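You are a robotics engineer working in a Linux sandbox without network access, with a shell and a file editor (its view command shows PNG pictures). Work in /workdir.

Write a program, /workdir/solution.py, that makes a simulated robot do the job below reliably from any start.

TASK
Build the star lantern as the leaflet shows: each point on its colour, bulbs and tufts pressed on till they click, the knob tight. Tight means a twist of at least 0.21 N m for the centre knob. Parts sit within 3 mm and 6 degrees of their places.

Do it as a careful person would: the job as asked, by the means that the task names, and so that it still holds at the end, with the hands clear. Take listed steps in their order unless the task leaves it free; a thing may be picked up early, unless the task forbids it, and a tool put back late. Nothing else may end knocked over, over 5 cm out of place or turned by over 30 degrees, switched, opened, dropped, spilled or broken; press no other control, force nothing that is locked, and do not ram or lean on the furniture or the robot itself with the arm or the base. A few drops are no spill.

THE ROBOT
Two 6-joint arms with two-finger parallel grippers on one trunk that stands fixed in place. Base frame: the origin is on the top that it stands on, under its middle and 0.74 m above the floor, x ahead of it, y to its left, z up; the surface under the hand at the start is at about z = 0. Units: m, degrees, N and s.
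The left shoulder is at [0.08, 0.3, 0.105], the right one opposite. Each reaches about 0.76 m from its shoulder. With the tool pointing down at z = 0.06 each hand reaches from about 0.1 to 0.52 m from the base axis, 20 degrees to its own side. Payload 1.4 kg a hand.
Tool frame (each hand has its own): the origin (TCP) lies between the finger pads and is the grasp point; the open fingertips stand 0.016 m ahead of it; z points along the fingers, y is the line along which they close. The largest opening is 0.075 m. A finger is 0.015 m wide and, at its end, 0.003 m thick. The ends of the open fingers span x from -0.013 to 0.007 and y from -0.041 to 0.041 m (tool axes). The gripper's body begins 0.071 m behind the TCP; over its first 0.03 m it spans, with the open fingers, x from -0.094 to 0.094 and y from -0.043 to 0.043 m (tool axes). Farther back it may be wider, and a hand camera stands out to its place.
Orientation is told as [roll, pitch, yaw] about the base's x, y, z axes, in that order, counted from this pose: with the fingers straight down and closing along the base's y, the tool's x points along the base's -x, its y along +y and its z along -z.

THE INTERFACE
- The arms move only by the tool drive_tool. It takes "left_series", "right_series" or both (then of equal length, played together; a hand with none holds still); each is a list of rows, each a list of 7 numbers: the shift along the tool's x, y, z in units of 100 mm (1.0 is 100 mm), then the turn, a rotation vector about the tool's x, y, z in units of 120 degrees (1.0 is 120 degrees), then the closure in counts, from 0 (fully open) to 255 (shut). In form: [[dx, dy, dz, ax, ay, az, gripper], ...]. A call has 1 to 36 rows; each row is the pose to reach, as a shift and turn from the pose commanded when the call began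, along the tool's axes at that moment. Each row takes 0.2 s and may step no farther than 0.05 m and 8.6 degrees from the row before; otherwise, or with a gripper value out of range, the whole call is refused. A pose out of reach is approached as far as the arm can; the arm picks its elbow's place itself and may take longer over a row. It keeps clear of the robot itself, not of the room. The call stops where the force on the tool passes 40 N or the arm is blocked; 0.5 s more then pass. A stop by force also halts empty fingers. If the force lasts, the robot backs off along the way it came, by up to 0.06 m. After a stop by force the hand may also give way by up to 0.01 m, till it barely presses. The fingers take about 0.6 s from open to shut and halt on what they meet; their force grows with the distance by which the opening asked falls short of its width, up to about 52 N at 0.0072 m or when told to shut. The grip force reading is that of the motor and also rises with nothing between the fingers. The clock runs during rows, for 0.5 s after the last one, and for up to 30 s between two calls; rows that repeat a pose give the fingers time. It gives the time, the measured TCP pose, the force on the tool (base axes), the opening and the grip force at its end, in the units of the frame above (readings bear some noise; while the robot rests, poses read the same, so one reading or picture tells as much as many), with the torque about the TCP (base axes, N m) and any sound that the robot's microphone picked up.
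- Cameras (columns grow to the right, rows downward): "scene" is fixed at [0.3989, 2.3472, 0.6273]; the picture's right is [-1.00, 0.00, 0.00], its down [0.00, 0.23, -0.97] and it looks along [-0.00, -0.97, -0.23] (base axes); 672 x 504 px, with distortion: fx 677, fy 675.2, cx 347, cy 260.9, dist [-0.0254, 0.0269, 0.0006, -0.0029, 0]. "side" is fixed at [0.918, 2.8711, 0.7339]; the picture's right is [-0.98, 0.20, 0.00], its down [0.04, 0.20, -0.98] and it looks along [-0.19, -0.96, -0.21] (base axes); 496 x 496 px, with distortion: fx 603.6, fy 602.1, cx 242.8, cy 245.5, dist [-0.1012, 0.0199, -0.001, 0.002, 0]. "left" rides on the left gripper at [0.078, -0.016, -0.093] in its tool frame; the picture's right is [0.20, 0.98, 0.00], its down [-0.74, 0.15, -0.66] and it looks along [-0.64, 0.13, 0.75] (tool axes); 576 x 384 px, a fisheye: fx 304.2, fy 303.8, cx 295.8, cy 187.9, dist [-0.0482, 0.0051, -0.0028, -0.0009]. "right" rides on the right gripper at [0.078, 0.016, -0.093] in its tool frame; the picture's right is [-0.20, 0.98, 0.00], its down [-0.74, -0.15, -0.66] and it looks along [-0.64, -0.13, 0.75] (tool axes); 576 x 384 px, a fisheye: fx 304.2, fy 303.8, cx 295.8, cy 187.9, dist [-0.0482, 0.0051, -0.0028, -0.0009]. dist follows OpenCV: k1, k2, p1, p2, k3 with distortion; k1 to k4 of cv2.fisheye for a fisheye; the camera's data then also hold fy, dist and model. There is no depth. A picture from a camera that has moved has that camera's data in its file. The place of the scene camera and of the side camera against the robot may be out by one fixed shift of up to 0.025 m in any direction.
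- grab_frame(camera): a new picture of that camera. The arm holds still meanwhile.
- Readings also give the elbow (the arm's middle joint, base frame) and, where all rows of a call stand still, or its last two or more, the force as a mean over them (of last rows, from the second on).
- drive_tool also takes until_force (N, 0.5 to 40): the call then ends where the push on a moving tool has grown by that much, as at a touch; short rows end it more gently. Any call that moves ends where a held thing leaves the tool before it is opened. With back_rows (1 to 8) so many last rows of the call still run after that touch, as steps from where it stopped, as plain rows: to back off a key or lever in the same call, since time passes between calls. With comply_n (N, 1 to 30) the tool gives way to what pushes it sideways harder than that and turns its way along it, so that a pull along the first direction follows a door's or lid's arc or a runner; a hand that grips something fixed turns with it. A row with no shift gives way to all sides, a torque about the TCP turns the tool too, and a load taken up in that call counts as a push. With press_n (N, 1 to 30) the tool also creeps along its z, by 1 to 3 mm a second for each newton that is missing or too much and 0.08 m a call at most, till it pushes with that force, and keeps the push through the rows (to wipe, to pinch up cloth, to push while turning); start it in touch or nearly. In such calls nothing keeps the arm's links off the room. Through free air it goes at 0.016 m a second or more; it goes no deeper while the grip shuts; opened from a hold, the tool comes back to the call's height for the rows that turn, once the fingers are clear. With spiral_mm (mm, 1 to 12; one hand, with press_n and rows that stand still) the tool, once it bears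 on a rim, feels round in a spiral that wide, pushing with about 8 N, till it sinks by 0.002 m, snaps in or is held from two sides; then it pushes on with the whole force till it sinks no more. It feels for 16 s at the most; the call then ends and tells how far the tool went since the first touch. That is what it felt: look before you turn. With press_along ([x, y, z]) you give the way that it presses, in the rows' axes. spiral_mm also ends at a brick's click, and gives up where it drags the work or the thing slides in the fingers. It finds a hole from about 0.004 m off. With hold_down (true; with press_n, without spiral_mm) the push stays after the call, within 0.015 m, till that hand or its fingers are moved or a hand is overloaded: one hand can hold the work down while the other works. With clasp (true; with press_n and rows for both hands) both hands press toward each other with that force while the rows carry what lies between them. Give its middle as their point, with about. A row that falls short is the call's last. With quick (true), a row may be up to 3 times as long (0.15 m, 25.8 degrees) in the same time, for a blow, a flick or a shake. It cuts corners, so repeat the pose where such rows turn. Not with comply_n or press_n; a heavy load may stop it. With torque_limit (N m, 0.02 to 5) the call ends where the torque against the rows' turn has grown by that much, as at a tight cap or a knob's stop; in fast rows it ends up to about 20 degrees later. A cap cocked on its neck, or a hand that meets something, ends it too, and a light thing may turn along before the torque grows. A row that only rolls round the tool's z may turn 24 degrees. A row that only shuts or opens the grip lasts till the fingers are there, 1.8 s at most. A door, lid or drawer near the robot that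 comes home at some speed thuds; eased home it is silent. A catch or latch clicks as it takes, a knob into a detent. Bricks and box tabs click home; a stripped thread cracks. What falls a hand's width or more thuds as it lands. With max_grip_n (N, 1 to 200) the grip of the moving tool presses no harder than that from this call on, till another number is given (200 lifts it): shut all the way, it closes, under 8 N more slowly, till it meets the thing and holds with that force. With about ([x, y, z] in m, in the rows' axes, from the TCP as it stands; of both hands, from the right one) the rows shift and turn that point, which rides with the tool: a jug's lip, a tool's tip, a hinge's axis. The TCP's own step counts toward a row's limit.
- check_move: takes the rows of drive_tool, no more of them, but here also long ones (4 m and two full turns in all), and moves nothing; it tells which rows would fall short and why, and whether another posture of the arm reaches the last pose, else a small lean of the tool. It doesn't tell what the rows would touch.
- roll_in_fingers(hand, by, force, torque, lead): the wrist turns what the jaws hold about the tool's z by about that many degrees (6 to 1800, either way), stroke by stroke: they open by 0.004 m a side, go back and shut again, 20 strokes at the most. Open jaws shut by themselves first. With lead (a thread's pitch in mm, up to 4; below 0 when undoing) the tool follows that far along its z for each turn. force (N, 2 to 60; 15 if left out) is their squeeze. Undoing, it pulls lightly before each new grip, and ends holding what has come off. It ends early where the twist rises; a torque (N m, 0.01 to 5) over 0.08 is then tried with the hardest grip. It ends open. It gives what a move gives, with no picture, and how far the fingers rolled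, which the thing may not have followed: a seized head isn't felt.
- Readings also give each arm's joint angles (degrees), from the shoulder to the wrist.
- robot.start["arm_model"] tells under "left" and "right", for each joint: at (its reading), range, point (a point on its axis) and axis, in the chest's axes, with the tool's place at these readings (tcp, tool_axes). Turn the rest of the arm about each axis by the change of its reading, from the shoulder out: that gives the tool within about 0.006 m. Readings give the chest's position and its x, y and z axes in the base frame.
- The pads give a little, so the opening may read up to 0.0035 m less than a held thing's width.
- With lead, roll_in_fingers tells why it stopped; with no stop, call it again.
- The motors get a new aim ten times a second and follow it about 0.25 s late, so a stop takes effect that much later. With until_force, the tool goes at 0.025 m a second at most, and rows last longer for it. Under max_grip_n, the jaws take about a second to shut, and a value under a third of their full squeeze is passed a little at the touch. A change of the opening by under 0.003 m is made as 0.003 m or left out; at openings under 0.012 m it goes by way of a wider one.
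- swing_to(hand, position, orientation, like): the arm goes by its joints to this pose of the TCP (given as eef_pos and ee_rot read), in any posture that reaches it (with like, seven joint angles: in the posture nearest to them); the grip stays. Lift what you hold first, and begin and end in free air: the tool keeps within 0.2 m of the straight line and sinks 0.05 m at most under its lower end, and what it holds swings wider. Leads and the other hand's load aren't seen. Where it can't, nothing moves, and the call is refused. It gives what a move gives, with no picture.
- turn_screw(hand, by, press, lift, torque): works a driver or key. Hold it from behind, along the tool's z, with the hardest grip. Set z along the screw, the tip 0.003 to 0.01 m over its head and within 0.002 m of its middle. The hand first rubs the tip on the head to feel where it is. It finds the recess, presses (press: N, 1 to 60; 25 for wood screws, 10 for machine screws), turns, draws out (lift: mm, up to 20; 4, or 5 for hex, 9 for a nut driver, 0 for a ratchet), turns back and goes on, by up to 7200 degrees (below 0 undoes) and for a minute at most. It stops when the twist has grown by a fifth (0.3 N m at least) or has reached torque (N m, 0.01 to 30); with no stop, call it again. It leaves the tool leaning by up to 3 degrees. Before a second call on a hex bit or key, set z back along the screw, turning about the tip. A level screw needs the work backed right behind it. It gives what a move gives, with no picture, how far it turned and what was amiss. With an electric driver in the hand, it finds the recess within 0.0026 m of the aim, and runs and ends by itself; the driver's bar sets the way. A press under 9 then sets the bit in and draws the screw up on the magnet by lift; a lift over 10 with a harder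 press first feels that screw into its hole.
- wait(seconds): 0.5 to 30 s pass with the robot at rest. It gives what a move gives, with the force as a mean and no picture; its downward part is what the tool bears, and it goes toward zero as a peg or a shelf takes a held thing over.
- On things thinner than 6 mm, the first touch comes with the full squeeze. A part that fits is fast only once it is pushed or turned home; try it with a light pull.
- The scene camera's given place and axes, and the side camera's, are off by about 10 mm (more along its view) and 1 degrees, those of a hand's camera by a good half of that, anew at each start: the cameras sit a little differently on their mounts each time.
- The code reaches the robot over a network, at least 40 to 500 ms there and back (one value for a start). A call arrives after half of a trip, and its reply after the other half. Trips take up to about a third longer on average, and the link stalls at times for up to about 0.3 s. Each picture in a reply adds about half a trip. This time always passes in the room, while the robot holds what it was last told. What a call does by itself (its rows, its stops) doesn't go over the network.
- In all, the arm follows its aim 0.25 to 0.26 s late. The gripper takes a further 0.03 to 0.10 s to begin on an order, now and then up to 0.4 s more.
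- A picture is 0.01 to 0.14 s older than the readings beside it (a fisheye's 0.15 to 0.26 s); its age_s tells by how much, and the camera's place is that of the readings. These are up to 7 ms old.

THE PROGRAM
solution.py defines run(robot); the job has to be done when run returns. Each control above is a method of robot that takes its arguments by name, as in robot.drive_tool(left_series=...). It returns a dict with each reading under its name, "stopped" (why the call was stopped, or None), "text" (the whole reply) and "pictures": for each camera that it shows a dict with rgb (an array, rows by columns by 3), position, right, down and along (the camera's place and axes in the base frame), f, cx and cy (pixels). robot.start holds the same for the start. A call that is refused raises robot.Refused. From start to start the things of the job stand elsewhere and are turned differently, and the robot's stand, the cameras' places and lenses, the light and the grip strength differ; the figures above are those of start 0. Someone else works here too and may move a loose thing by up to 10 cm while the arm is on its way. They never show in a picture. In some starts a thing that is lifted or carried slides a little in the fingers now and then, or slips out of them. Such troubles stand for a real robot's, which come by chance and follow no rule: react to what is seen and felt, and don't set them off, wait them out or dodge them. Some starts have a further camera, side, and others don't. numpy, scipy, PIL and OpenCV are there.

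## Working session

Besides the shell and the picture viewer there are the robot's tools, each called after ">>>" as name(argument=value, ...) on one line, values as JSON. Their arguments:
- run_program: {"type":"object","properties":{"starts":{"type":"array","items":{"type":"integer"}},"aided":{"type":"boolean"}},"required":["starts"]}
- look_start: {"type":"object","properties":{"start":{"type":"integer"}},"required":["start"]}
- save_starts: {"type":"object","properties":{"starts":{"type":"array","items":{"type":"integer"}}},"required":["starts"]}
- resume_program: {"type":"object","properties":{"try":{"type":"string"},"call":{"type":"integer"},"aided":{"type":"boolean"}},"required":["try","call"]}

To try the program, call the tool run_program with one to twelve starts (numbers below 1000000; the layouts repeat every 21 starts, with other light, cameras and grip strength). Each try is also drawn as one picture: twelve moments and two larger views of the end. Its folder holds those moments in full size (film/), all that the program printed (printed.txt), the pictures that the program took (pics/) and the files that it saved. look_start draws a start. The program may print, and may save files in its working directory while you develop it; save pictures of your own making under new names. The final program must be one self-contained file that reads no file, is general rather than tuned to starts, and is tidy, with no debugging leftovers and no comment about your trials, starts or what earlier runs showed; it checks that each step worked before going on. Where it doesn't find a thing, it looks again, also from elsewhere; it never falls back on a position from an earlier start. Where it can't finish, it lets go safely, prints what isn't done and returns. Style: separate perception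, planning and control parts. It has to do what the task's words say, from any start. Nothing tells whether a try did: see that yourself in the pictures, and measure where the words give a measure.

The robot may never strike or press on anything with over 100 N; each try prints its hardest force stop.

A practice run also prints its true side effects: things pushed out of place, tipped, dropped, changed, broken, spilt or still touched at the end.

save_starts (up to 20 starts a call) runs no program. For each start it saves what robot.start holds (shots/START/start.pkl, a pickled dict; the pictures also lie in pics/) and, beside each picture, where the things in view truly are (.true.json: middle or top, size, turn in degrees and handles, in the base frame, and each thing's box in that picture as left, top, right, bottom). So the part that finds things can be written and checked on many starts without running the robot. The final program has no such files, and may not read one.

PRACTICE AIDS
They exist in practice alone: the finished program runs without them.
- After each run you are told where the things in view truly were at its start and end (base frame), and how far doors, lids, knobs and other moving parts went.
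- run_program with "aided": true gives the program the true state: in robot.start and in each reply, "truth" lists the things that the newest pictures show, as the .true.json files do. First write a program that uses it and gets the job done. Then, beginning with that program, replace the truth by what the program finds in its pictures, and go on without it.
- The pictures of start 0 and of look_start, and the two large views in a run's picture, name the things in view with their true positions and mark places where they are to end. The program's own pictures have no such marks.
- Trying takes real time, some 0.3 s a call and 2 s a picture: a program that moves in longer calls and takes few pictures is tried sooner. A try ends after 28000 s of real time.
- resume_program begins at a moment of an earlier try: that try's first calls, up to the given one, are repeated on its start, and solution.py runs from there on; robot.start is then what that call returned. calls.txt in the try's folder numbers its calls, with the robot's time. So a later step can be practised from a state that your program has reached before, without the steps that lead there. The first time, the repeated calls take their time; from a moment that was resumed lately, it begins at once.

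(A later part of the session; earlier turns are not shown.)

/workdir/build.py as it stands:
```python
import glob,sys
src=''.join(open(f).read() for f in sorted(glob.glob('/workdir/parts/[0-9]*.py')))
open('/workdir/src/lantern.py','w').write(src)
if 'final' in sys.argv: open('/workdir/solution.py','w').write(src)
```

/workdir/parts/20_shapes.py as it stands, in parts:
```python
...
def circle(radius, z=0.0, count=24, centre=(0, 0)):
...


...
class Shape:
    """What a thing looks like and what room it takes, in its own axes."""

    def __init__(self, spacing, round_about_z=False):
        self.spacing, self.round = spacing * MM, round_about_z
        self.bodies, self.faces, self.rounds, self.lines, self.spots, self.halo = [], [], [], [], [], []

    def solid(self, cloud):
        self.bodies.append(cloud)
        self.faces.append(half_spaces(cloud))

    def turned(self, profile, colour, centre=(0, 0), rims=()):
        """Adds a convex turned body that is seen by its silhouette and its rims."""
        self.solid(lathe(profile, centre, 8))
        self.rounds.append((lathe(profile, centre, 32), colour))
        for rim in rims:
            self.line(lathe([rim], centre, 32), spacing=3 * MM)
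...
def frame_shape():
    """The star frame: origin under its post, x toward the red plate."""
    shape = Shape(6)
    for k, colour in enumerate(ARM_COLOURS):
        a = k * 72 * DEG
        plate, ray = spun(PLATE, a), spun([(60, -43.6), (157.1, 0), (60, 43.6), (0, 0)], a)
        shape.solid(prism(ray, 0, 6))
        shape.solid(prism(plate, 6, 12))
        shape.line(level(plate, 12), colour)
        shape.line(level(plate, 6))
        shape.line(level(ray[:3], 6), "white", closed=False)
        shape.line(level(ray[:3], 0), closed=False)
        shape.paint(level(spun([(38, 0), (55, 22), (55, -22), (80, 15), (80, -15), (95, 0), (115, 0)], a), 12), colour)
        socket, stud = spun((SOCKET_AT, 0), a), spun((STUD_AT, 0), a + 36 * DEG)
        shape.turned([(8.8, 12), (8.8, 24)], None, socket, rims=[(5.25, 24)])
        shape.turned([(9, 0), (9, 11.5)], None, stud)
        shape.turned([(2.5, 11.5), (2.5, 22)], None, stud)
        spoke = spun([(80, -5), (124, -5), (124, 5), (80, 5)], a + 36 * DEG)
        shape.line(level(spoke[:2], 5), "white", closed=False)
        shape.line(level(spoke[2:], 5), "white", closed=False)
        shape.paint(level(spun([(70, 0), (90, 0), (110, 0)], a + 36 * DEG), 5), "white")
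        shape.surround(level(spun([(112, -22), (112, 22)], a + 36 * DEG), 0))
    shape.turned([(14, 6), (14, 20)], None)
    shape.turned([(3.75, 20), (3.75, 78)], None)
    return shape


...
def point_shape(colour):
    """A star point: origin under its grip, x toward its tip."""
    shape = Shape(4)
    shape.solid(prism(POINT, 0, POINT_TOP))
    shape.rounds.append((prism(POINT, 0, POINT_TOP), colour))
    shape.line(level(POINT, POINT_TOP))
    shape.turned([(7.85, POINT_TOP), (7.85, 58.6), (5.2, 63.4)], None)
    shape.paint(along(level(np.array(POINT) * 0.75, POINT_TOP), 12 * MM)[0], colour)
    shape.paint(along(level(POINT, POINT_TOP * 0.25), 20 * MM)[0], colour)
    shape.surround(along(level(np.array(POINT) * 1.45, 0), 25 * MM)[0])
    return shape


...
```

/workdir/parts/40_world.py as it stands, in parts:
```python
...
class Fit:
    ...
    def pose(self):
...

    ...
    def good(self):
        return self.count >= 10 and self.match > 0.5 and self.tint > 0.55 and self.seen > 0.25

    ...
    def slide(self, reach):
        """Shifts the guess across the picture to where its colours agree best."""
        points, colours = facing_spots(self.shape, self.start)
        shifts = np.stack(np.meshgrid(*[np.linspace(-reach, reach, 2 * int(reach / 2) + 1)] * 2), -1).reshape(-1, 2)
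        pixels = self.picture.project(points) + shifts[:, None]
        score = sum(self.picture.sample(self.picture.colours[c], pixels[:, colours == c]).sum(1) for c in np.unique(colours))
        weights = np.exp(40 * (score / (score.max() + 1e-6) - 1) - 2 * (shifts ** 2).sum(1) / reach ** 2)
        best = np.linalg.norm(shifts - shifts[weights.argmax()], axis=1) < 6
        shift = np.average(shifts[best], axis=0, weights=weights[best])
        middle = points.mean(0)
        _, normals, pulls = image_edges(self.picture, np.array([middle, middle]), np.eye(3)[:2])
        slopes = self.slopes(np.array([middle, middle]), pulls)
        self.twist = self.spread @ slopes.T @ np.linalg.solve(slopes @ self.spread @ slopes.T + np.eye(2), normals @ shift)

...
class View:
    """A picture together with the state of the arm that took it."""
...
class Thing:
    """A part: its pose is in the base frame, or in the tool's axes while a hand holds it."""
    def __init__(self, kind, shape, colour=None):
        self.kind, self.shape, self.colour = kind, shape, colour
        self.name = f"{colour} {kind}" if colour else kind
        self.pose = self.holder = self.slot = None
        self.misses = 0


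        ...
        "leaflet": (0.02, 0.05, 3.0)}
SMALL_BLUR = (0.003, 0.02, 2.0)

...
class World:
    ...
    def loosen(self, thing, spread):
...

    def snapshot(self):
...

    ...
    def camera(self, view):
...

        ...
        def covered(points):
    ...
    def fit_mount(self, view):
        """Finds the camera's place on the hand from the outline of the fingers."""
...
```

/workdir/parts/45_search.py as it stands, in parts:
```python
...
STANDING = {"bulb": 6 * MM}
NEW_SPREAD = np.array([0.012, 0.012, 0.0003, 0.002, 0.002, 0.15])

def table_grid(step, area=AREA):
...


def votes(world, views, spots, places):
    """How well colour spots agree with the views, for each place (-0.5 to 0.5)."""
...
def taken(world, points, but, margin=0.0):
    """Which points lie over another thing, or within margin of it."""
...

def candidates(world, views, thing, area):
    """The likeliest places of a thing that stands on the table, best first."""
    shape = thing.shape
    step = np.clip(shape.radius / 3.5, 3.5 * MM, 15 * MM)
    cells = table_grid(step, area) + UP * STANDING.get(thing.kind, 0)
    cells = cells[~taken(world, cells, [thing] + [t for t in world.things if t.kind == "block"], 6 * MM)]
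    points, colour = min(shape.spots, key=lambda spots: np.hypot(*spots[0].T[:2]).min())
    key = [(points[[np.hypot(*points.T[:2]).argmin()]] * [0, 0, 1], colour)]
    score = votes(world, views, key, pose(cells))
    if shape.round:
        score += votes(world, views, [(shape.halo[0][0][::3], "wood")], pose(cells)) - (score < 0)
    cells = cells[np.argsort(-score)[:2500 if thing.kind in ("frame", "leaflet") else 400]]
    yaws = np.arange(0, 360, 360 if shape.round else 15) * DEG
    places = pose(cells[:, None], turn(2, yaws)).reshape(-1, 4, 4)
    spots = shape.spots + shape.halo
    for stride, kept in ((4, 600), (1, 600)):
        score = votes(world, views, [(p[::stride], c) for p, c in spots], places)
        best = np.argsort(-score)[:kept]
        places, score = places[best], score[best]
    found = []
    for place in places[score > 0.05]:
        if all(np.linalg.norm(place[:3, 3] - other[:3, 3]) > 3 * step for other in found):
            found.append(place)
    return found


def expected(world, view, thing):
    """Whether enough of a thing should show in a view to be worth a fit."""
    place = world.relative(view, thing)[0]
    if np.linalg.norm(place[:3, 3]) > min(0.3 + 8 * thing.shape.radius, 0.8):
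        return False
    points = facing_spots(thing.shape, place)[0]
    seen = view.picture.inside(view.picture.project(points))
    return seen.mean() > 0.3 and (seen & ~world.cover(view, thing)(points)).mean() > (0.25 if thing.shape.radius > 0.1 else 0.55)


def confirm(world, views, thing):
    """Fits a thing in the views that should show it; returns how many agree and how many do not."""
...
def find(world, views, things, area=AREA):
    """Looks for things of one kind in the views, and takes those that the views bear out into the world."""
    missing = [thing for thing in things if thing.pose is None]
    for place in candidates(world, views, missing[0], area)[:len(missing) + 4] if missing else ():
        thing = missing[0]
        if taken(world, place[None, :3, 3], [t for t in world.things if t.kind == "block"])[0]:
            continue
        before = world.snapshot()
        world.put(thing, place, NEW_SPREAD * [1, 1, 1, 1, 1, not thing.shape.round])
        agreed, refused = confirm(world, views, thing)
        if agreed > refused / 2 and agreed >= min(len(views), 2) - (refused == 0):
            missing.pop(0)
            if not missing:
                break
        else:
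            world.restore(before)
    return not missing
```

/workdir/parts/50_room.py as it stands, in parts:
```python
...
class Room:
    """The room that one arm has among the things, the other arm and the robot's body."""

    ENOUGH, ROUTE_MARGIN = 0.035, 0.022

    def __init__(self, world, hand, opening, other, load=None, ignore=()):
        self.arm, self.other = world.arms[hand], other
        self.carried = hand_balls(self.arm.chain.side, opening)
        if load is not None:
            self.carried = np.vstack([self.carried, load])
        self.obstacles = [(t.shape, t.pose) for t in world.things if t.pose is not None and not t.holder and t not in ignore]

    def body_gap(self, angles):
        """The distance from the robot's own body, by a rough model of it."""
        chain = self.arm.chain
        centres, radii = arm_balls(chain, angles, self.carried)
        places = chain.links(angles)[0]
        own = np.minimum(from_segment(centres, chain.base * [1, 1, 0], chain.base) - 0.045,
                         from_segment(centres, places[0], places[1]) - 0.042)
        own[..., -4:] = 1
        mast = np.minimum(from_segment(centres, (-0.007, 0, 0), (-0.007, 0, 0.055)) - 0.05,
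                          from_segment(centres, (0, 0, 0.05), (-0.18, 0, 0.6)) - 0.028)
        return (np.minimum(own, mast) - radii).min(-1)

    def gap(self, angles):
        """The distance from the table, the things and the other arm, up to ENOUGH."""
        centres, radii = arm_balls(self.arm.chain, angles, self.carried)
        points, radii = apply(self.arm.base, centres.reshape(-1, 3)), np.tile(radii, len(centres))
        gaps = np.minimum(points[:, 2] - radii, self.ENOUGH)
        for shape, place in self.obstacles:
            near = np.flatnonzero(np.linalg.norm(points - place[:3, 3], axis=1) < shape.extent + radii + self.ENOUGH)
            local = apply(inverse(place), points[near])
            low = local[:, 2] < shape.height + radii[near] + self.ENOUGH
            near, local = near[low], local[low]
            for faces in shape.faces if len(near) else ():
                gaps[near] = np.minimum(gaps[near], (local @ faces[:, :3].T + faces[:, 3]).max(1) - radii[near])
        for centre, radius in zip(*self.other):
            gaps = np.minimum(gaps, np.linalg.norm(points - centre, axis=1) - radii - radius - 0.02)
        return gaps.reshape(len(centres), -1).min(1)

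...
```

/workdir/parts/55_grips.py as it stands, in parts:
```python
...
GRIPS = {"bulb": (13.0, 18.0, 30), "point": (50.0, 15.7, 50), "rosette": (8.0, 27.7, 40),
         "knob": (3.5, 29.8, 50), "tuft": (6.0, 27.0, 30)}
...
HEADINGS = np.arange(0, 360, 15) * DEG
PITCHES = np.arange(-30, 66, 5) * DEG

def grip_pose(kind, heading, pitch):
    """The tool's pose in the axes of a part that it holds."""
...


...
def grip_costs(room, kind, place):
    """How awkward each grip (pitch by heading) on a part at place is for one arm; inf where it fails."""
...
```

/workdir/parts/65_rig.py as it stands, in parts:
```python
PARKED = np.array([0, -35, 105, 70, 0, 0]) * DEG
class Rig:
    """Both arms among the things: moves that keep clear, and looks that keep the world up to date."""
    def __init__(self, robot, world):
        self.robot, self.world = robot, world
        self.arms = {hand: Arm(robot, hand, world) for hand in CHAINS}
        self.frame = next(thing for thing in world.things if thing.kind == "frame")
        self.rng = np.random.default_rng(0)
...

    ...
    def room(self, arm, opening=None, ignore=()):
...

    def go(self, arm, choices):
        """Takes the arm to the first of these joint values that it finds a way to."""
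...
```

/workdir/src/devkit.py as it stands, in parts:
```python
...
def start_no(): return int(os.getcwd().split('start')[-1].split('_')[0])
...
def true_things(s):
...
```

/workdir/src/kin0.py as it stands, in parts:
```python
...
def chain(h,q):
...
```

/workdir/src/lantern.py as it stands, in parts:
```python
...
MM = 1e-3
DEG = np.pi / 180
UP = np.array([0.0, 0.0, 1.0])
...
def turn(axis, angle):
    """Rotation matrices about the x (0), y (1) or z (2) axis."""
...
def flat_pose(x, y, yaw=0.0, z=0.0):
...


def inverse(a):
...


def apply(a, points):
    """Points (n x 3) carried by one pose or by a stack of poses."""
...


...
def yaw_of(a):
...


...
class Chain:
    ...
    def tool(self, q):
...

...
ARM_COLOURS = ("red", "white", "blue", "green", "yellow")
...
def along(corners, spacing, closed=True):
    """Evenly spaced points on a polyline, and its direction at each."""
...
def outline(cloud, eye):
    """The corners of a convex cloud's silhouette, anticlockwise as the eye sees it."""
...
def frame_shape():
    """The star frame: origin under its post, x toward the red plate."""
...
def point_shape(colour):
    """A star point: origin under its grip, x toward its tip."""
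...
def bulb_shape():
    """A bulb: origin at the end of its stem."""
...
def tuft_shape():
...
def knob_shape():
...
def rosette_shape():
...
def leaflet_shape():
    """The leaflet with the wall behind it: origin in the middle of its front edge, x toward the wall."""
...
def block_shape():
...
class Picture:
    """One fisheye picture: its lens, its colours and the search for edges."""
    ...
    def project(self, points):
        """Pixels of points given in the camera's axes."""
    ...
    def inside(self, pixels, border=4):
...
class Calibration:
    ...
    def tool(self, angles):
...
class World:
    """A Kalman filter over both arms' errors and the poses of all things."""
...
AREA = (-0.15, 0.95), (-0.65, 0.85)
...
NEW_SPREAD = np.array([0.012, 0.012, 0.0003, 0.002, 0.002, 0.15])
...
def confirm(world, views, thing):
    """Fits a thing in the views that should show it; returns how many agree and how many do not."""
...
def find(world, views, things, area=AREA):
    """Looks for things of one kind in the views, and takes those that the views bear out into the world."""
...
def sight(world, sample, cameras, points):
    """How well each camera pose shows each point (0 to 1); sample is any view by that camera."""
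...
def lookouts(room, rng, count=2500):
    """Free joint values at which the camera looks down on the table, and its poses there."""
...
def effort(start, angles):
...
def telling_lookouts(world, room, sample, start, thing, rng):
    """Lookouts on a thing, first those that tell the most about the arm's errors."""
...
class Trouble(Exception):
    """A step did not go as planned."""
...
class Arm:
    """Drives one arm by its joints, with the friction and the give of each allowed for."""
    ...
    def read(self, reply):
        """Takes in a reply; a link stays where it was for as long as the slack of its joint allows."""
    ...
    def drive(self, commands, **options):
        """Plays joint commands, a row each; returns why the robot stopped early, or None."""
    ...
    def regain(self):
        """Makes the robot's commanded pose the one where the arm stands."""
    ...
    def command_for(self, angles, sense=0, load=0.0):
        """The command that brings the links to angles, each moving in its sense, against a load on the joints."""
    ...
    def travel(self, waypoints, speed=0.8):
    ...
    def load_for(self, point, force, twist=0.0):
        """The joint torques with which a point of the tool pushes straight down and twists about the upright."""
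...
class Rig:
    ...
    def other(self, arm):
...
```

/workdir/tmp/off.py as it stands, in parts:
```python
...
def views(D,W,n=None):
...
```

```bash
cd /workdir && head -75 runs/013_start0/printed.txt | cut -c1-200; tail -25 runs/013_start0/calls.txt | cut -c1-220
```

```text
mount 0.9528301886792453
   fit frame good1 m0.89 t0.99 s0.92 n881 [ 8.97 -5.37  2.71  1.89  2.06  0.23]
   fit frame good1 m0.89 t0.99 s0.85 n907 [ 1.95  0.08 -0.08 -0.27  0.39 -0.03]
   fit frame good1 m0.92 t1.00 s0.88 n860 [ 0.92  0.22 -1.77  0.14  0.16  0.23]
   fit frame good1 m0.86 t1.00 s0.69 n770 [-0.62 -0.84  0.07  0.02 -0.01  0.05]
   fit frame good1 m0.91 t1.00 s0.90 n989 [ 0.17 -1.14 -0.87  0.17  0.02  0.04]
   fit frame good1 m0.90 t1.00 s0.82 n856 [-0.69 -0.48 -0.47  0.05 -0.06  0.06]
errors [-8.1  -2.01  1.18  0.11 -1.02  0.    0.01  0.16 -0.02 -2.36 -0.33  1.07 -0.25 -0.15 -0.03  0.01  0.27 -0.18 -0.02  0.01 -0.01 -0.03  0.04 -0.03 -2.65 -0.23 -8.26  0.38
 -0.47  0.09]
pitch 20.0 1.119027903482448 0.8771611311745511
   fit frame good1 m0.88 t0.98 s0.86 n819 [-0.45 -1.05 -0.49  0.06 -0.04  0.11]
   fit bulb good1 m1.00 t0.81 s1.00 n34 [-0.2  -0.14 -0.24  0.04  0.11  0.21]
   fit frame good1 m0.87 t1.00 s0.75 n708 [ 0.01  0.01  0.25 -0.    0.02  0.05]
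   fit bulb good1 m1.00 t0.87 s1.00 n47 [-0.18  0.45 -0.73  0.03  0.1  -0.11]
   fit frame good1 m0.87 t1.00 s0.70 n661 [-0.13  0.08 -0.04 -0.03 -0.01  0.03]
   fit bulb good1 m0.83 t0.67 s1.00 n47 [-0.02  0.23 -0.89 -0.08  0.11  0.26]
miss 2.2857508729210263 False
   fit frame good1 m0.86 t0.99 s0.66 n649 [ 0.34  0.1   0.33 -0.01  0.06 -0.01]
   fit bulb good1 m0.76 t0.66 s1.00 n46 [-0.03  0.14 -0.65 -0.12  0.02  0.12]
off [-0.36 -0.78 -0.76 -0.13  1.62  0.  ]
shut t 74.9 tcp [232.61 251.92  34.17] lead [ 0.02 -0.03  0.01 -0.02  0.02 -0.02] F [-0.3, -0.01, 0.06] op 0.0169 30.6  
lift t 77.6 tcp [232.6  252.91  83.12] lead [ 0.16 -0.55 -1.3   0.96 -0.1   0.57] F [-0.45, -1.23, -4.67] op 0.0169 30.5  
   fit frame good1 m0.89 t1.00 s0.95 n916 [ 0.15 -0.56  0.05  0.03  0.01  0.06]
   fit bulb good1 m0.88 t0.71 s0.79 n34 [ 0.05  0.28 -1.44 -0.21  0.25  0.4 ]
   fit frame good1 m0.91 t1.00 s0.48 n454 [ 0.04 -0.03 -0.12  0.01  0.01 -0.03]
   fit bulb good1 m0.79 t0.79 s0.79 n34 [-0.01  0.2  -1.14 -0.26  0.25  0.24]
   fit frame good1 m0.89 t0.96 s0.47 n474 [ 0.66 -0.02 -0.23  0.03  0.07 -0.06]
   fit bulb good1 m0.83 t0.87 s0.71 n35 [ 0.06  0.19 -0.67 -0.09  0.28  0.33]
miss 1.935255161298246
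False
   fit frame good1 m0.89 t0.98 s0.47 n461 [-0.1  -0.12  0.    0.02 -0.02  0.  ]
   fit bulb good1 m0.80 t0.78 s0.79 n35 [ 0.03  0.22 -0.97 -0.16  0.27  0.3 ]
miss 0.6999194030403357
True
   fit frame good1 m0.88 t0.96 s0.47 n468 [ 0.13 -0.12 -0.01  0.02  0.02  0.01]
   fit bulb good1 m0.79 t0.79 s0.79 n34 [ 0.02  0.23 -1.01 -0.14  0.33  0.37]
miss 0.03212162259739003
in t 109.1 tcp [513.9  125.71  46.56] lead [-0.05  1.23  0.14 -0.04 -0.03  0.01] F [-7.06, 2.55, -0.29] op 0.0169 31.1  
[-0.48 -0.08  4.39]
down t 110.8 tcp [513.89 125.68  43.4 ] lead [0.08 2.21 0.13 0.02 0.1  0.03] F [-7.2, 2.43, 2.61] op 0.0169 30.8  
[-0.64 -0.13  1.21]
   fit frame good1 m0.88 t1.00 s0.45 n458 [ 0.15 -0.45 -0.05  0.07  0.02  0.03]
   fit bulb good1 m0.86 t0.85 s0.71 n35 [ 0.15 -0.63  1.17 -0.93  0.18  0.45]
[-0.43 -0.13  1.48]
F3 t 112.8 tcp [514.27 125.55  43.85] lead [0.03 1.33 0.4  0.52 0.02 0.  ] F [0.11, -0.06, 3.54] op 0.0169 31.0  
[-0.24  0.01  1.61]
F6 t 114.3 tcp [514.2  125.61  43.82] lead [ 0.01  2.35  1.03  0.97  0.01 -0.01] F [-0.12, -0.1, 5.44] op 0.0169 29.9  
[-0.34  0.01  1.57]
F9 t 115.9 tcp [514.02 125.69  43.75] lead [-0.02  3.38  1.61  1.44 -0.11 -0.04] F [0.84, -0.28, 8.95] op 0.0169 30.6  
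[-0.55 -0.06  1.5 ]
F12 t 117.4 tcp [514.  125.6  43.7] lead [ 0.01  4.39  2.23  1.91 -0.02 -0.  ] F [0.67, -0.25, 11.98] op 0.0169 30.8  
[-0.51 -0.15  1.45]
F15 t 118.9 tcp [514.12 125.56  43.8 ] lead [ 0.01  5.39  2.88  2.37 -0.03 -0.  ] F [-1.15, 0.6, 14.47] op 0.0169 30.8  
[-0.38 -0.1   1.55]
F18 t 120.5 tcp [514.31 125.54  43.64] lead [-0.01  6.45  3.48  2.98 -0.05 -0.02] F [0.26, -0.18, 17.69] op 0.0169 30.9  
[-0.19  0.02  1.4 ]
F21 t 122.0 tcp [514.69 125.66  44.02] lead [ 0.05  7.49  4.34  3.49  0.03 -0.07] F [-3.7, 1.19, 20.35] op 0.0169 30.4  
[0.05 0.42 1.78]
F24 t 123.5 tcp [515.08 125.48  46.79] lead [ 0.08  8.7   4.94  3.82  0.03 -0.06] F [-4.62, 1.38, 23.89] op 0.0169 30.5  
[0.57 0.57 4.56]
F27 t 125.0 tcp [514.81 125.55  44.99] lead [ 0.09  9.55  5.47  4.51  0.05 -0.05] F [0.26, -0.33, 26.98] op 0.0169 30.3  
[0.23 0.42 2.76]
F30 t 127.4 tcp [514.23 125.53  42.6 ] lead [0.05 0.15 0.04 0.01 0.   0.06] F [1.5, -0.5, 1.0] op 0.0169 30.8  
[-0.32 -0.05  0.35]
F33 t 130.2 tcp [514.49 125.33  42.76] lead [-0.03 -0.04  0.27 -0.13 -0.09  0.06] F [1.5, -0.9, 0.7] op 0.0169 30.6  
[ 0.05 -0.07  0.51]
relax t 131.8 tcp [514.51 125.3   42.73] lead [ 0.01 -0.04  0.03 -0.03 -0.05  0.03] F [-2.04, 0.53, -0.22] op 0.0169 30.3  
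[ 0.08 -0.09  0.48]
   fit frame good1 m0.88 t0.97 s0.45 n455 [-0.07  0.18  0.04 -0.03  0.01 -0.01]
   fit bulb good1 m0.89 t0.87 s0.71 n35 [ 0.11 -0.52  0.37 -1.23  0.21  0.41]
[-0.14 -0.12  0.26]
   fit frame good1 m0.90 t1.00 s0.44 n426 [-0.18 -0.08  0.1   0.01 -0.01  0.01]
   fit bulb good1 m0.85 t0.71 s1.00 n47 [ 0.17  0.85 -2.96  0.15  0.29  0.34]
[-0.57 -0.04  0.23]
pitch 10.0 1.0088519824088096 0.7476475209043267
101 162.1 s grab_frame
102 164.5 s drive_tool
103 164.7 s grab_frame
104 166.3 s drive_tool
105 167.6 s drive_tool
106 167.8 s grab_frame
107 169.8 s drive_tool
108 171.6 s drive_tool
109 171.8 s grab_frame
110 173.5 s drive_tool
111 175.1 s drive_tool
112 176.6 s drive_tool
113 178.2 s drive_tool
114 179.7 s drive_tool
115 181.2 s drive_tool
116 182.7 s drive_tool
117 184.3 s drive_tool
118 185.8 s drive_tool
119 187.3 s drive_tool
120 188.8 s drive_tool
121 190.8 s drive_tool
122 191.0 s grab_frame
123 193.2 s drive_tool
124 195.9 s drive_tool
125 196.1 s grab_frame
```

```bash
cd /workdir && cat > solution.py <<'E'
import sys; sys.path[:0]=['/workdir/src']
from devkit import *
def run(robot):
    W=World([]); a=Arm(robot,'left',W); a.closure=255; print(robot.start['text'][-300:]); a.regain(); print(a.reply.keys()); q=a.angles; tip=np.array([0,0,.02])
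    def short(): return ' | '.join(l for l in a.reply['text'].split('\n') if not l.startswith(('right','chest','left_ee','left_j','left_el','left_wrist','left_op','left_gr')))
    for F in (5,10,15,20,25,30,34,37):
        st=a.drive([a.command_for(q,0,a.load_for(tip,F))]*8); print(F,st,a.tool[:3,3]*1000,short())
    a.drive([a.command_for(a.angles)]*4); print(a.tool[:3,3]*1000,short())
    for F in (3,6,9,12):
        st=a.drive([a.command_for(q,0,a.load_for(tip,-F))]*5); print(-F,st,a.tool[:3,3]*1000,short())
E
```

```text
(no output)
```

>>> resume_program(try="013_start0", call=108)

```text
start 0: the program ran to its end; ended at 200 s after 14 calls; force stops 0; side effects: parol bulb1 is still touched; picture: runs/014_start0/film.png
truly, at the start (base frame, m): star frame middle [0.471, 0.162, 0.039], turned -129.0 degrees; red star point middle [0.639, 0.358, 0.032], turned 45.0 degrees; yellow star point middle [0.35, -0.033, 0.032], turned -42.0 degrees; green star point middle [0.718, 0.282, 0.032], turned 49.0 degrees; blue star point middle [0.531, 0.47, 0.032], turned 47.0 degrees; white star point middle [0.303, -0.145, 0.032], turned -48.0 degrees; centre rosette middle [0.194, -0.241, 0.009], turned -152.0 degrees; lantern bulb middle [0.236, 0.254, 0.022], turned -132.0 degrees; lantern bulb middle [0.208, 0.222, 0.022], turned -132.0 degrees; lantern bulb middle [0.18, 0.191, 0.022], turned -132.0 degrees; lantern bulb middle [0.152, 0.16, 0.022], turned -132.0 degrees; lantern bulb middle [0.125, 0.128, 0.022], turned -132.0 degrees; tinsel tuft middle [0.264, 0.083, 0.014], turned -130.0 degrees; tinsel tuft middle [0.208, 0.046, 0.014], turned -111.0 degrees; tinsel tuft middle [0.239, -0.028, 0.014], turned -138.0 degrees; tinsel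 tuft middle [0.182, -0.13, 0.014], turned -134.0 degrees
truly, at the end (base frame, m): star frame middle [0.47, 0.163, 0.043], turned -129.0 degrees; red star point middle [0.639, 0.358, 0.032], turned 45.0 degrees; yellow star point middle [0.35, -0.033, 0.032], turned -42.0 degrees; green star point middle [0.718, 0.282, 0.032], turned 49.0 degrees; blue star point middle [0.531, 0.47, 0.032], turned 47.0 degrees; white star point middle [0.303, -0.145, 0.032], turned -48.0 degrees; centre rosette middle [0.194, -0.241, 0.009], turned -152.0 degrees; lantern bulb middle [0.516, 0.125, 0.033], turned -174.0 degrees; lantern bulb middle [0.447, 0.231, 0.036], turned -164.0 degrees; lantern bulb middle [0.181, 0.191, 0.022], turned -132.0 degrees; lantern bulb middle [0.153, 0.16, 0.022], turned -132.0 degrees; lantern bulb middle [0.125, 0.128, 0.022], turned -132.0 degrees; tinsel tuft middle [0.264, 0.083, 0.014], turned -130.0 degrees; tinsel tuft middle [0.208, 0.046, 0.014], turned -111.0 degrees; tinsel tuft middle [0.239, -0.028, 0.014], turned -138.0 degrees; tinsel tuft middle [0.182, -0.13, 0.014], turned -134.0 degrees
xt', 't', 'left_eef_pos', 'left_ee_rot', 'left_wrist_force', 'left_wrist_torque', 'left_opening', 'left_grip_force', 'left_joint angles', 'left_elbow', 'right_eef_pos', 'right_ee_rot', 'right_wrist_force', 'right_wrist_torque', 'right_opening', 'right_grip_force', 'right_joint angles', 'right_elbow', 'chest position', 'chest axes', 'stops so far', 'pictures'])
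5 None [445.77 232.18  39.73] t: 174.8 | left_mean force: [2.21, -0.53, 5.29] | left joints allow a turn about the tool's z of: [110.0, -120.0] | stops so far: 2
10 None [446.01 232.14  39.56] t: 177.2 | left_mean force: [-0.74, 0.12, 8.62] | left joints allow a turn about the tool's z of: [110.0, -120.0] | stops so far: 2
15 None [446.29 232.05  39.56] t: 179.5 | left_mean force: [1.28, -0.29, 14.58] | left joints allow a turn about the tool's z of: [110.0, -120.0] | stops so far: 2
20 None [446.   232.11  39.4 ] t: 181.8 | left_mean force: [1.13, -0.39, 20.1] | left joints allow a turn about the tool's z of: [110.0, -120.0] | stops so far: 2
25 None [445.52 232.26  39.48] t: 184.1 | left_mean force: [0.57, 0.15, 25.23] | left joints allow a turn about the tool's z of: [110.0, -120.0] | heard: snap | stops so far: 2
30 None [447.53 232.06  40.24] t: 186.5 | left_mean force: [-0.29, -0.14, 28.75] | left joints allow a turn about the tool's z of: [110.0, -120.0] | stops so far: 2
34 None [447.45 232.09  40.04] t: 188.8 | left_mean force: [0.58, -0.38, 32.79] | left joints allow a turn about the tool's z of: [110.0, -120.0] | stops so far: 2
37 None [447.64 232.16  39.52] t: 191.1 | left_mean force: [-0.91, -0.07, 35.17] | left joints allow a turn about the tool's z of: [110.0, -120.0] | stops so far: 2
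[446.13 232.18  37.76] t: 193.1 | left_mean force: [-3.45, 0.87, -1.09] | left joints allow a turn about the tool's z of: [110.0, -120.0] | stops so far: 2
-3 None [446.13 232.18  37.74] t: 194.8 | left_mean force: [-2.29, 0.21, -3.88] | left joints allow a turn about the tool's z of: [110.0, -120.0] | stops so far: 2
-6 None [446.   231.94  37.79] t: 196.5 | left_mean force: [-3.21, 0.62, -6.05] | left joints allow a turn about the tool's z of: [110.0, -120.0] | stops so far: 2
-9 None [445.27 231.72  39.22] t: 198.2 | left_mean force: [-0.63, -0.03, -7.43] | left joints allow a turn about the tool's z of: [110.0, -120.0] | stops so far: 2
-12 None [444.25 232.29  43.79] t: 200.0 | left_mean force: [-0.66, -0.11, -8.5] | left joints allow a turn about the tool's z of: [110.0, -120.0] | stops so far: 2
```

```bash
cd /workdir
python - <<'E'
p='/workdir/parts/40_world.py'; s=open(p).read()
s=s.replace("SMALL_BLUR = (0.003, 0.02, 2.0)","SMALL_BLUR = (0.003, 0.05, 3.0)")
s=s.replace("self.count >= 10 and self.match > 0.5 and","self.count >= 10 and self.match > self.shape.crispness and")
s=s.replace('''        pixels = self.picture.project(points) + shifts[:, None]
''','''        keep = self.picture.inside(self.picture.project(points)) & ~self.covered(points)
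        if not keep.any():
            return
        points, colours = points[keep], colours[keep]
        pixels = self.picture.project(points) + shifts[:, None]
''')
open(p,'w').write(s)
p='/workdir/parts/20_shapes.py'; s=open(p).read()
s=s.replace('''    """What a thing looks like and what room it takes, in its own axes."""

    def __init__(self, spacing, round_about_z=False):
        self.spacing, self.round = spacing * MM, round_about_z
''','''    """What a thing looks like and what room it takes, in its own axes.

    crispness is the share of its edges that a picture has to bear out.
    """

    def __init__(self, spacing, round_about_z=False, crispness=0.55):
        self.spacing, self.round, self.crispness = spacing * MM, round_about_z, crispness
''')
s=s.replace('''    """A star point: origin under its grip, x toward its tip."""
    shape = Shape(4)''','''    """A star point: origin under its grip, x toward its tip."""
    shape = Shape(4, crispness=0.68)''')
s=s.replace('''    shape = Shape(6)
    for k, colour''','''    shape = Shape(6, crispness=0.62)
    for k, colour''')
open(p,'w').write(s)

p='/workdir/parts/45_search.py'; s=open(p).read()
a=s.index("def candidates"); b=s.index("def expected")
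s=s[:a]+'''def candidates(world, views, thing, area):
    """The likeliest places of a thing that stands on the table, best first."""
    shape = thing.shape
    step = np.clip(shape.radius / 3.5, 3.5 * MM, 15 * MM)
    cells = table_grid(step, area) + UP * STANDING.get(thing.kind, 0)
    cells = cells[~taken(world, cells, [thing] + [t for t in world.things if t.kind == "block"], 6 * MM)]
    points, colour = min(shape.spots, key=lambda spots: np.hypot(*spots[0].T[:2]).min())
    key = [(points[[np.hypot(*points.T[:2]).argmin()]] * [0, 0, 1], colour)]
    if thing.kind == "frame":
        score = votes(world, views, [(circle(0.008, 0.02, 3), "white")], pose(cells))
    else:
        score = votes(world, views, key, pose(cells))
    cells, score = cells[score > 0], score[score > 0]
    if shape.radius < 0.1 and len(cells):
        score += votes(world, views, [(circle(shape.radius + 0.013, 0.005, 6), "wood")], pose(cells))
    cells = cells[np.argsort(-score)[:2500 if shape.radius > 0.1 else 500]]
    if not len(cells):
        return
    yaws = np.arange(0, 360, 360 if shape.round else 15) * DEG
    places = pose(cells[:, None], turn(2, yaws)).reshape(-1, 4, 4)
    spots = shape.spots + shape.halo
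    for stride in (4, 1):
        score = votes(world, views, [(p[::stride], c) for p, c in spots], places)
        best = np.argsort(-score)[:600]
        places, score = places[best], score[best]
    nearby = np.array(list(itertools.product((-1, -0.5, 0, 0.5, 1), repeat=3))) * [step, step, 12 * DEG * (not shape.round)]
    nearby, found = flat_pose(*np.unique(nearby, axis=0).T), []
    for place in places[score > 0.05]:
        if all(np.linalg.norm(place[:3, 3] - other[:3, 3]) > 3 * step for other in found):
            found.append(place)
            score = votes(world, views, spots, place @ nearby)
            weights = np.exp(100 * (score - score.max()))
            middle = np.average(np.c_[nearby[:, :2, 3], yaw_of(nearby)], axis=0, weights=weights)
            yield place @ flat_pose(*middle)


'''+s[b:]
s=s.replace("for place in candidates(world, views, missing[0], area)[:len(missing) + 4] if missing else ():","for place in itertools.islice(candidates(world, views, missing[0], area), len(missing) + 4) if missing else ():")
s=s.replace("NEW_SPREAD = np.array([0.012, 0.012, 0.0003, 0.002, 0.002, 0.15])","NEW_SPREAD = np.array([0.008, 0.008, 0.0003, 0.002, 0.002, 0.1])")
open(p,'w').write(s)
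E
python build.py; cd tmp; python t2.py
```

```text
006_start8 19
  frame 1 13.6s;  leaflet 1 5.3s;  red point 1 0.5s;  white point 0 1.7s;  blue point 1 0.6s;  green point 0 1.8s;  yellow point 1 0.7s;  rosette 1 0.3s;  knob 1 1.1s;  tuft 5 2.0s;  bulb 5 2.6s;
   leaflet [ 0.24 -0.04] -6.583809221204866
   red point 1.3   blue point 0.9   yellow point 1.6   rosette 1.3   knob 999   tuft 1.0   tuft 1.0   tuft 0.3   tuft 1.0   tuft 66.9   bulb 0.6   bulb 0.3   bulb 0.5   bulb 0.7   bulb 195.8
006_start2 19
  frame 1 12.1s;  leaflet 1 5.7s;  red point 0 1.1s;  white point 0 2.2s;  blue point 1 0.6s;  green point 0 2.3s;  yellow point 0 2.4s;  rosette 0 0.6s;  knob 0 3.3s;  tuft 5 3.0s;  bulb 5 4.7s;
   leaflet [ 0.21 -0.  ] -3.7731029017286333
   blue point 1.3   tuft 10.2   tuft 11.2   tuft 13.3   tuft 55.7   tuft 12.4   bulb 0.4   bulb 0.5   bulb 1.2   bulb 0.8   bulb 0.9
006_start1 19
  frame 1 16.0s;  leaflet 1 9.1s;  red point 1 1.3s;  white point 0 3.0s;  blue point 1 1.3s;  green point 1 1.1s;  yellow point 1 0.5s;  rosette 1 0.3s;  knob 1 1.0s;  tuft 5 2.8s;  bulb 5 4.9s;
   leaflet [0.2  0.02] -0.5327197914008361
   red point 12.3   blue point 1.1   green point 2.7   yellow point 1.1   rosette 1.7   knob 0.8   tuft 0.4   tuft 0.4   tuft 0.8   tuft 1.1   tuft 112.1   bulb 0.4   bulb 0.2   bulb 0.3   bulb 0.7   bulb 0.2
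006_start5 22
  frame 1 14.6s;  leaflet 1 6.5s;  red point 0 1.9s;  white point 0 4.7s;  blue point 0 1.7s;  green point 0 4.8s;  yellow point 1 1.5s;  rosette 1 0.4s;  knob 1 1.1s;  tuft 5 1.9s;  bulb 2 3.5s;
   leaflet [0.2  0.09] 5.409286395737066
   yellow point 2.7   rosette 5.4   knob 999   tuft 3.5   tuft 2.0   tuft 3.1   tuft 3.7   tuft 2.9   bulb 1.3   bulb 2.1
005_start0 19
  frame 0 15.6s;  leaflet 1 7.1s;  red point 1 1.0s;  white point 1 2.7s;  blue point 1 1.0s;  green point 0 3.4s;  yellow point 1 1.2s;  rosette 1 0.7s;  knob 1 1.9s;  tuft 5 2.8s;  bulb 5 2.4s;Traceback (most recent call last):
  File "/workdir/tmp/t2.py", line 12, in <module>
    fr=W.things[0]; A=tpose([t for t in TT if t['name']=='star frame'][0])@inverse(fr.pose); print()
                                                                           ~~~~~~~^^^^^^^^^
  File "/workdir/src/lantern.py", line 51, in inverse
    rot = np.swapaxes(a[..., :3, :3], -1, -2)
                      ~^^^^^^^^^^^^^
TypeError: 'NoneType' object is not subscriptable
```

```bash
cd /workdir && python - <<'E'
p='/workdir/parts/50_room.py'; s=open(p).read()
s=s.replace('''    def __init__(self, world, hand, opening, other, load=None, ignore=()):
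        self.arm, self.other = world.arms[hand], other
''','''    def __init__(self, world, hand, opening, other, load=None, ignore=()):
        self.arm, self.other = world.arms[hand], other
        unknown = {thing.kind for thing in world.things if thing.pose is None and thing not in ignore}
        self.floor = 0.07 if unknown - {"leaflet", "block"} else 0.0
        self.walled = "leaflet" in unknown
''')
s=s.replace('''        gaps = np.minimum(points[:, 2] - radii, self.ENOUGH)
''','''        gaps = np.minimum(points[:, 2] - radii - self.floor, self.ENOUGH)
        if self.walled:
            gaps = np.minimum(gaps, (self.NEAR - np.abs(points[:, :2])).min(1) - radii)
''')
s=s.replace('''    """The room that one arm has among the things, the other arm and the robot's body."""

    ENOUGH, ROUTE_MARGIN = 0.035, 0.022
''','''    """The room that one arm has among the things, the other arm and the robot's body.

    While a part is not found the arm keeps high, and while the wall is not found it keeps near the trunk.
    """

    ENOUGH, ROUTE_MARGIN, NEAR = 0.035, 0.022, np.array([0.39, 0.43])
''')
s=s.replace('''        mast = np.minimum(''','''        plates = np.linalg.norm((np.abs(centres * [1, chain.side, 1] - [0.06, 0.3, 0]) - [0.035, 0.1, 0.02]).clip(0), axis=-1)
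        mast = np.minimum(''')
s=s.replace("return (np.minimum(own, mast) - radii).min(-1)","return (np.minimum(np.minimum(own, plates), mast) - radii).min(-1)")
open(p,'w').write(s)
E
cat >> parts/55_grips.py <<'E'


def staging_spots(world, thing, yaw):
    """Places between the things where one of them can be set down, and the turns in which it fits at each."""
    others = np.array([t.home[:2] for t in world.things if t.home is not None])
    cells = table_grid(0.045, zip(others.min(0), others.max(0)))
    hull = ConvexHull(others).equations
    cells = cells[(cells[:, :2] @ hull[:, :2].T + hull[:, 2]).max(1) < 0.02]
    places = pose(cells, turn(2, yaw))
    rim = along(outline(thing.shape.corners * [1, 1, 0], UP), 15 * MM)[0]
    points = apply(places[:, None] @ pose(rot=turn(2, HEADINGS)), np.vstack([rim, rim[::3] / 2])).reshape(-1, 3)
    blocked = taken(world, points, [thing], 0.02) | (np.hypot(*points.T[:2]) < 0.08)
    blocked |= np.all(np.abs(np.abs(points[:, :2]) - [0.06, 0.3]) < [0.07, 0.125], axis=1)
    fits = ~blocked.reshape(len(cells), len(HEADINGS), -1).any(2)
    return places[fits.any(1)], fits[fits.any(1)]


class Transfer:
    """One carry of a part: the hand, its grip in the part's axes, and where the part goes."""

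    def __init__(self, hand, grip, target, final, cost):
        self.hand, self.grip, self.target, self.final, self.cost = hand, grip, target, final, cost


EXTRA_CARRY = 2.5


def plan_transfer(world, rooms, thing, goal, relay=True):
    """The first carry of the easiest way to bring a thing to goal, over staging spots if need be; or None."""
    def costs_at(place):
        return np.array([grip_costs(room, thing.kind, place) for room in rooms.values()])

    def any_way(costs):
        return np.broadcast_to(costs.min(-1, keepdims=True), costs.shape) if thing.shape.round else costs + OFF_FLAT

    source, at_goal = costs_at(thing.pose), costs_at(goal)
    onward, staged = any_way(at_goal), None
    if relay and thing.kind not in STANDING and (any_way(source) + onward).min() > EXTRA_CARRY + 1:
        spots, fits = staging_spots(world, thing, yaw_of(goal))
        at_spots = [costs_at(spot) for spot in spots]
        staged = np.array([[any_way(np.roll(costs, -k, -1)) for k in range(len(HEADINGS))] for costs in at_spots])
        for _ in range(2 if len(spots) else 0):
            rest = np.where(fits, EXTRA_CARRY + (staged + onward).min((2, 3, 4)), np.inf)
            via = staged + rest[:, :, None, None, None]
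            onward = np.minimum(any_way(at_goal), via.min((0, 1)))
    total = source + onward + (0 if thing.shape.round else OFF_FLAT)
    if not np.isfinite(total.min()):
        return None
    hand, pitch, heading = np.unravel_index(total.argmin(), total.shape)
    final = any_way(at_goal)[hand, pitch, heading] <= onward[hand, pitch, heading]
    target, costs, k = goal, at_goal, 0
    if not final:
        spot, k = np.unravel_index(via[:, :, hand, pitch, heading].argmin(), fits.shape)
        target, costs = spots[spot], at_spots[spot]
    if thing.shape.round:
        k = costs[hand, pitch].argmin() - heading
    grip = grip_pose(thing.kind, HEADINGS[heading], PITCHES[pitch])
    return Transfer(list(rooms)[hand], grip, target @ pose(rot=turn(2, HEADINGS[k])), final, total.min())
E
sed -i 's/^PITCHES = np.arange(-30, 66, 5) \* DEG/&\nOFF_FLAT = np.where(np.arange(len(HEADINGS)) % 3, 0.0, 0.0)/' parts/55_grips.py
sed -i 's/        self.pose = self.holder = self.slot = None/        self.pose = self.home = self.holder = self.slot = None/' parts/40_world.py
cat > parts/67_survey.py <<'E'


# =============================================================================
# Looking round
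# =============================================================================

class Survey:
    """Finds things by looking where the table has not been seen well yet."""

    def __init__(self, rig, area=AREA):
        self.rig, self.world, self.area = rig, rig.world, area
        self.cells = table_grid((area[0][1] - area[0][0]) / 28, area) + UP * 0.02
        self.seen = np.zeros(len(self.cells))
        self.views = []

    def take(self, arm):
        view = arm.view()
        self.views = self.views[-23:] + [view]
        self.seen = np.maximum(self.seen, sight(self.world, view, self.world.camera(view), self.cells))
        return view

    def interest(self):
        """How much each cell is worth a look: nothing behind the wall, under the frame or out of reach."""
        worth = ~taken(self.world, self.cells, [t for t in self.world.things if t.kind not in ("frame", "leaflet")])
        worth &= np.hypot(self.cells[:, 0] - 0.06, np.abs(self.cells[:, 1]) - 0.3) < 0.85
        if self.rig.leaflet.pose is not None:
            worth &= apply(inverse(self.rig.leaflet.pose), self.cells)[:, 0] < 0.2
        centre = (0.4, 0.1) if self.rig.frame.pose is None else self.rig.frame.pose[:2, 3]
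        return worth * np.clip((0.7 - np.linalg.norm(self.cells[:, :2] - centre, axis=1)) / 0.2, 0.05, 1)

    def explore(self, arms):
        """Takes the one picture that shows the most that is new."""
        offers, interest = [], self.interest()
        for arm in arms:
            angles, cameras = lookouts(self.rig.room(arm), self.rig.rng)
            gains = (sight(self.world, self.rig.samples[arm.hand], cameras[:250], self.cells) - self.seen).clip(0) @ interest
            gains /= effort(arm.angles, angles[:250])
            offers.append((gains.max(initial=0), arm, angles[np.argsort(-gains)]))
        _, arm, choices = max(offers, key=lambda offer: offer[0])
        self.rig.go(arm, choices)
        return self.take(arm)

    def find_large(self, thing, arms, tries):
        """Looks for the frame or the leaflet, in one picture after another."""
        for view in self.views[::-1] + [None] * tries:
            if find(self.world, [view or self.explore(arms)], [thing], self.area):
                return True
            if view is None and (self.interest() @ (self.seen > 0.2)) > 0.9 * self.interest().sum():
                self.seen *= 0.3
        return False

    def find_small(self, things, arms, batches):
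        """Looks for the parts, with more pictures for as long as one is missing."""
        for count in batches:
            for _ in range(count):
                self.explore(arms)
            for name in dict.fromkeys(thing.name for thing in things):
                find(self.world, self.views, [thing for thing in things if thing.name == name], self.area)
            if all(thing.pose is not None for thing in things):
                return True
            self.seen *= 0.5
        return False

    def calibrate(self, arm, count):
        """Learns an arm's errors from pictures of the frame taken in different postures."""
        for _ in range(count):
            choices = telling_lookouts(self.world, self.rig.room(arm), self.rig.samples[arm.hand], arm.angles,
                                       self.rig.frame, self.rig.rng)
            self.rig.go(arm, choices)
            confirm(self.world, [self.take(arm)], self.rig.frame)


def look_round(rig):
    """Calibrates both arms and finds all things."""
    world, arms, survey = rig.world, list(rig.arms.values()), Survey(rig)
    for arm in arms:
        rig.samples[arm.hand] = survey.take(arm)
        world.fit_mount(rig.samples[arm.hand])
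    for arm in arms:
        arm.travel([arm.angles, PARKED])
    if not survey.find_large(rig.frame, arms, 20):
        raise Trouble("the star frame is not to be seen")
    if not survey.find_large(rig.leaflet, arms, 12):
        world.things.remove(rig.leaflet)
    for arm in arms:
        survey.calibrate(arm, 5)
        rig.go(arm, [PARKED])
    if rig.leaflet.pose is not None:
        world.loosen(rig.leaflet, NEW_SPREAD)
        confirm(world, survey.views, rig.leaflet)
    parts = [thing for thing in world.things if thing.kind in GRIPS]
    survey.find_small(parts, arms, (9, 5, 5, 5, 5))
    return survey
E
sed -i 's/^        self.frame = next(thing for thing in world.things if thing.kind == "frame")/        self.frame, self.leaflet, self.block = (next(t for t in world.things if t.kind == k) for k in ("frame", "leaflet", "block"))/' parts/65_rig.py
cat > parts/70_task.py <<'E'


# =============================================================================
# The job
# =============================================================================

def kit():
    things = [Thing("frame", frame_shape()), Thing("leaflet", leaflet_shape()), Thing("block", block_shape())]
    things += [Thing("point", point_shape(colour), colour) for colour in ARM_COLOURS]
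    things += [Thing("rosette", rosette_shape()), Thing("knob", knob_shape())]
    return things + [Thing(kind, shape) for kind, shape in (("tuft", tuft_shape()), ("bulb", bulb_shape())) for _ in range(5)]
E
cat >> src/devkit.py <<'E'
_view=Arm.view; RAW=[]
def _v(self):
    d=self.robot.grab_frame(camera=self.hand)["pictures"][self.hand]; v=View(self.hand,Picture(d),self.motors,self.motors-self.links,self.opening)
    v.no=len(RAW); RAW.append((self.hand,d,v.motors,v.lag,v.opening)); return v
Arm.view=_v
def compare(W,s):
    T=true_things(s); fr=[t for t in W.things if t.kind=='frame'][0]; A=[t for t in T if t.kind=='frame'][0].true@inverse(fr.pose); out=[]
    for t in W.things:
        if t.kind in('frame','block'): continue
        if t.pose is None: out.append(t.name+' MISSING'); continue
        if t.kind=='leaflet': rel=inverse(fr.pose)@t.pose; out.append(f'leaflet {rel[:2,3]} {yaw_of(rel)/DEG:.0f}'); continue
        e=min([np.linalg.norm((A@t.pose-u.true)[:2,3])*1000 for u in T if u.name==t.name]+[999]); out.append(f'{t.name[:6]} {e:.1f}')
    print(', '.join(out))
E
cat > solution.py <<'E'
import sys; sys.path[:0]=['/workdir/src']
from devkit import *
def run(robot):
    s=start_no(); W=World(kit()); rig=Rig(robot,W); t0=time.process_time()
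    try: sv=look_round(rig)
    finally: pickle.dump((RAW,W.snapshot()),open('survey.pkl','wb'))
    print('pics',len(RAW),'cpu',time.process_time()-t0); compare(W,s)
E
python build.py
```

```text
(no output)
```

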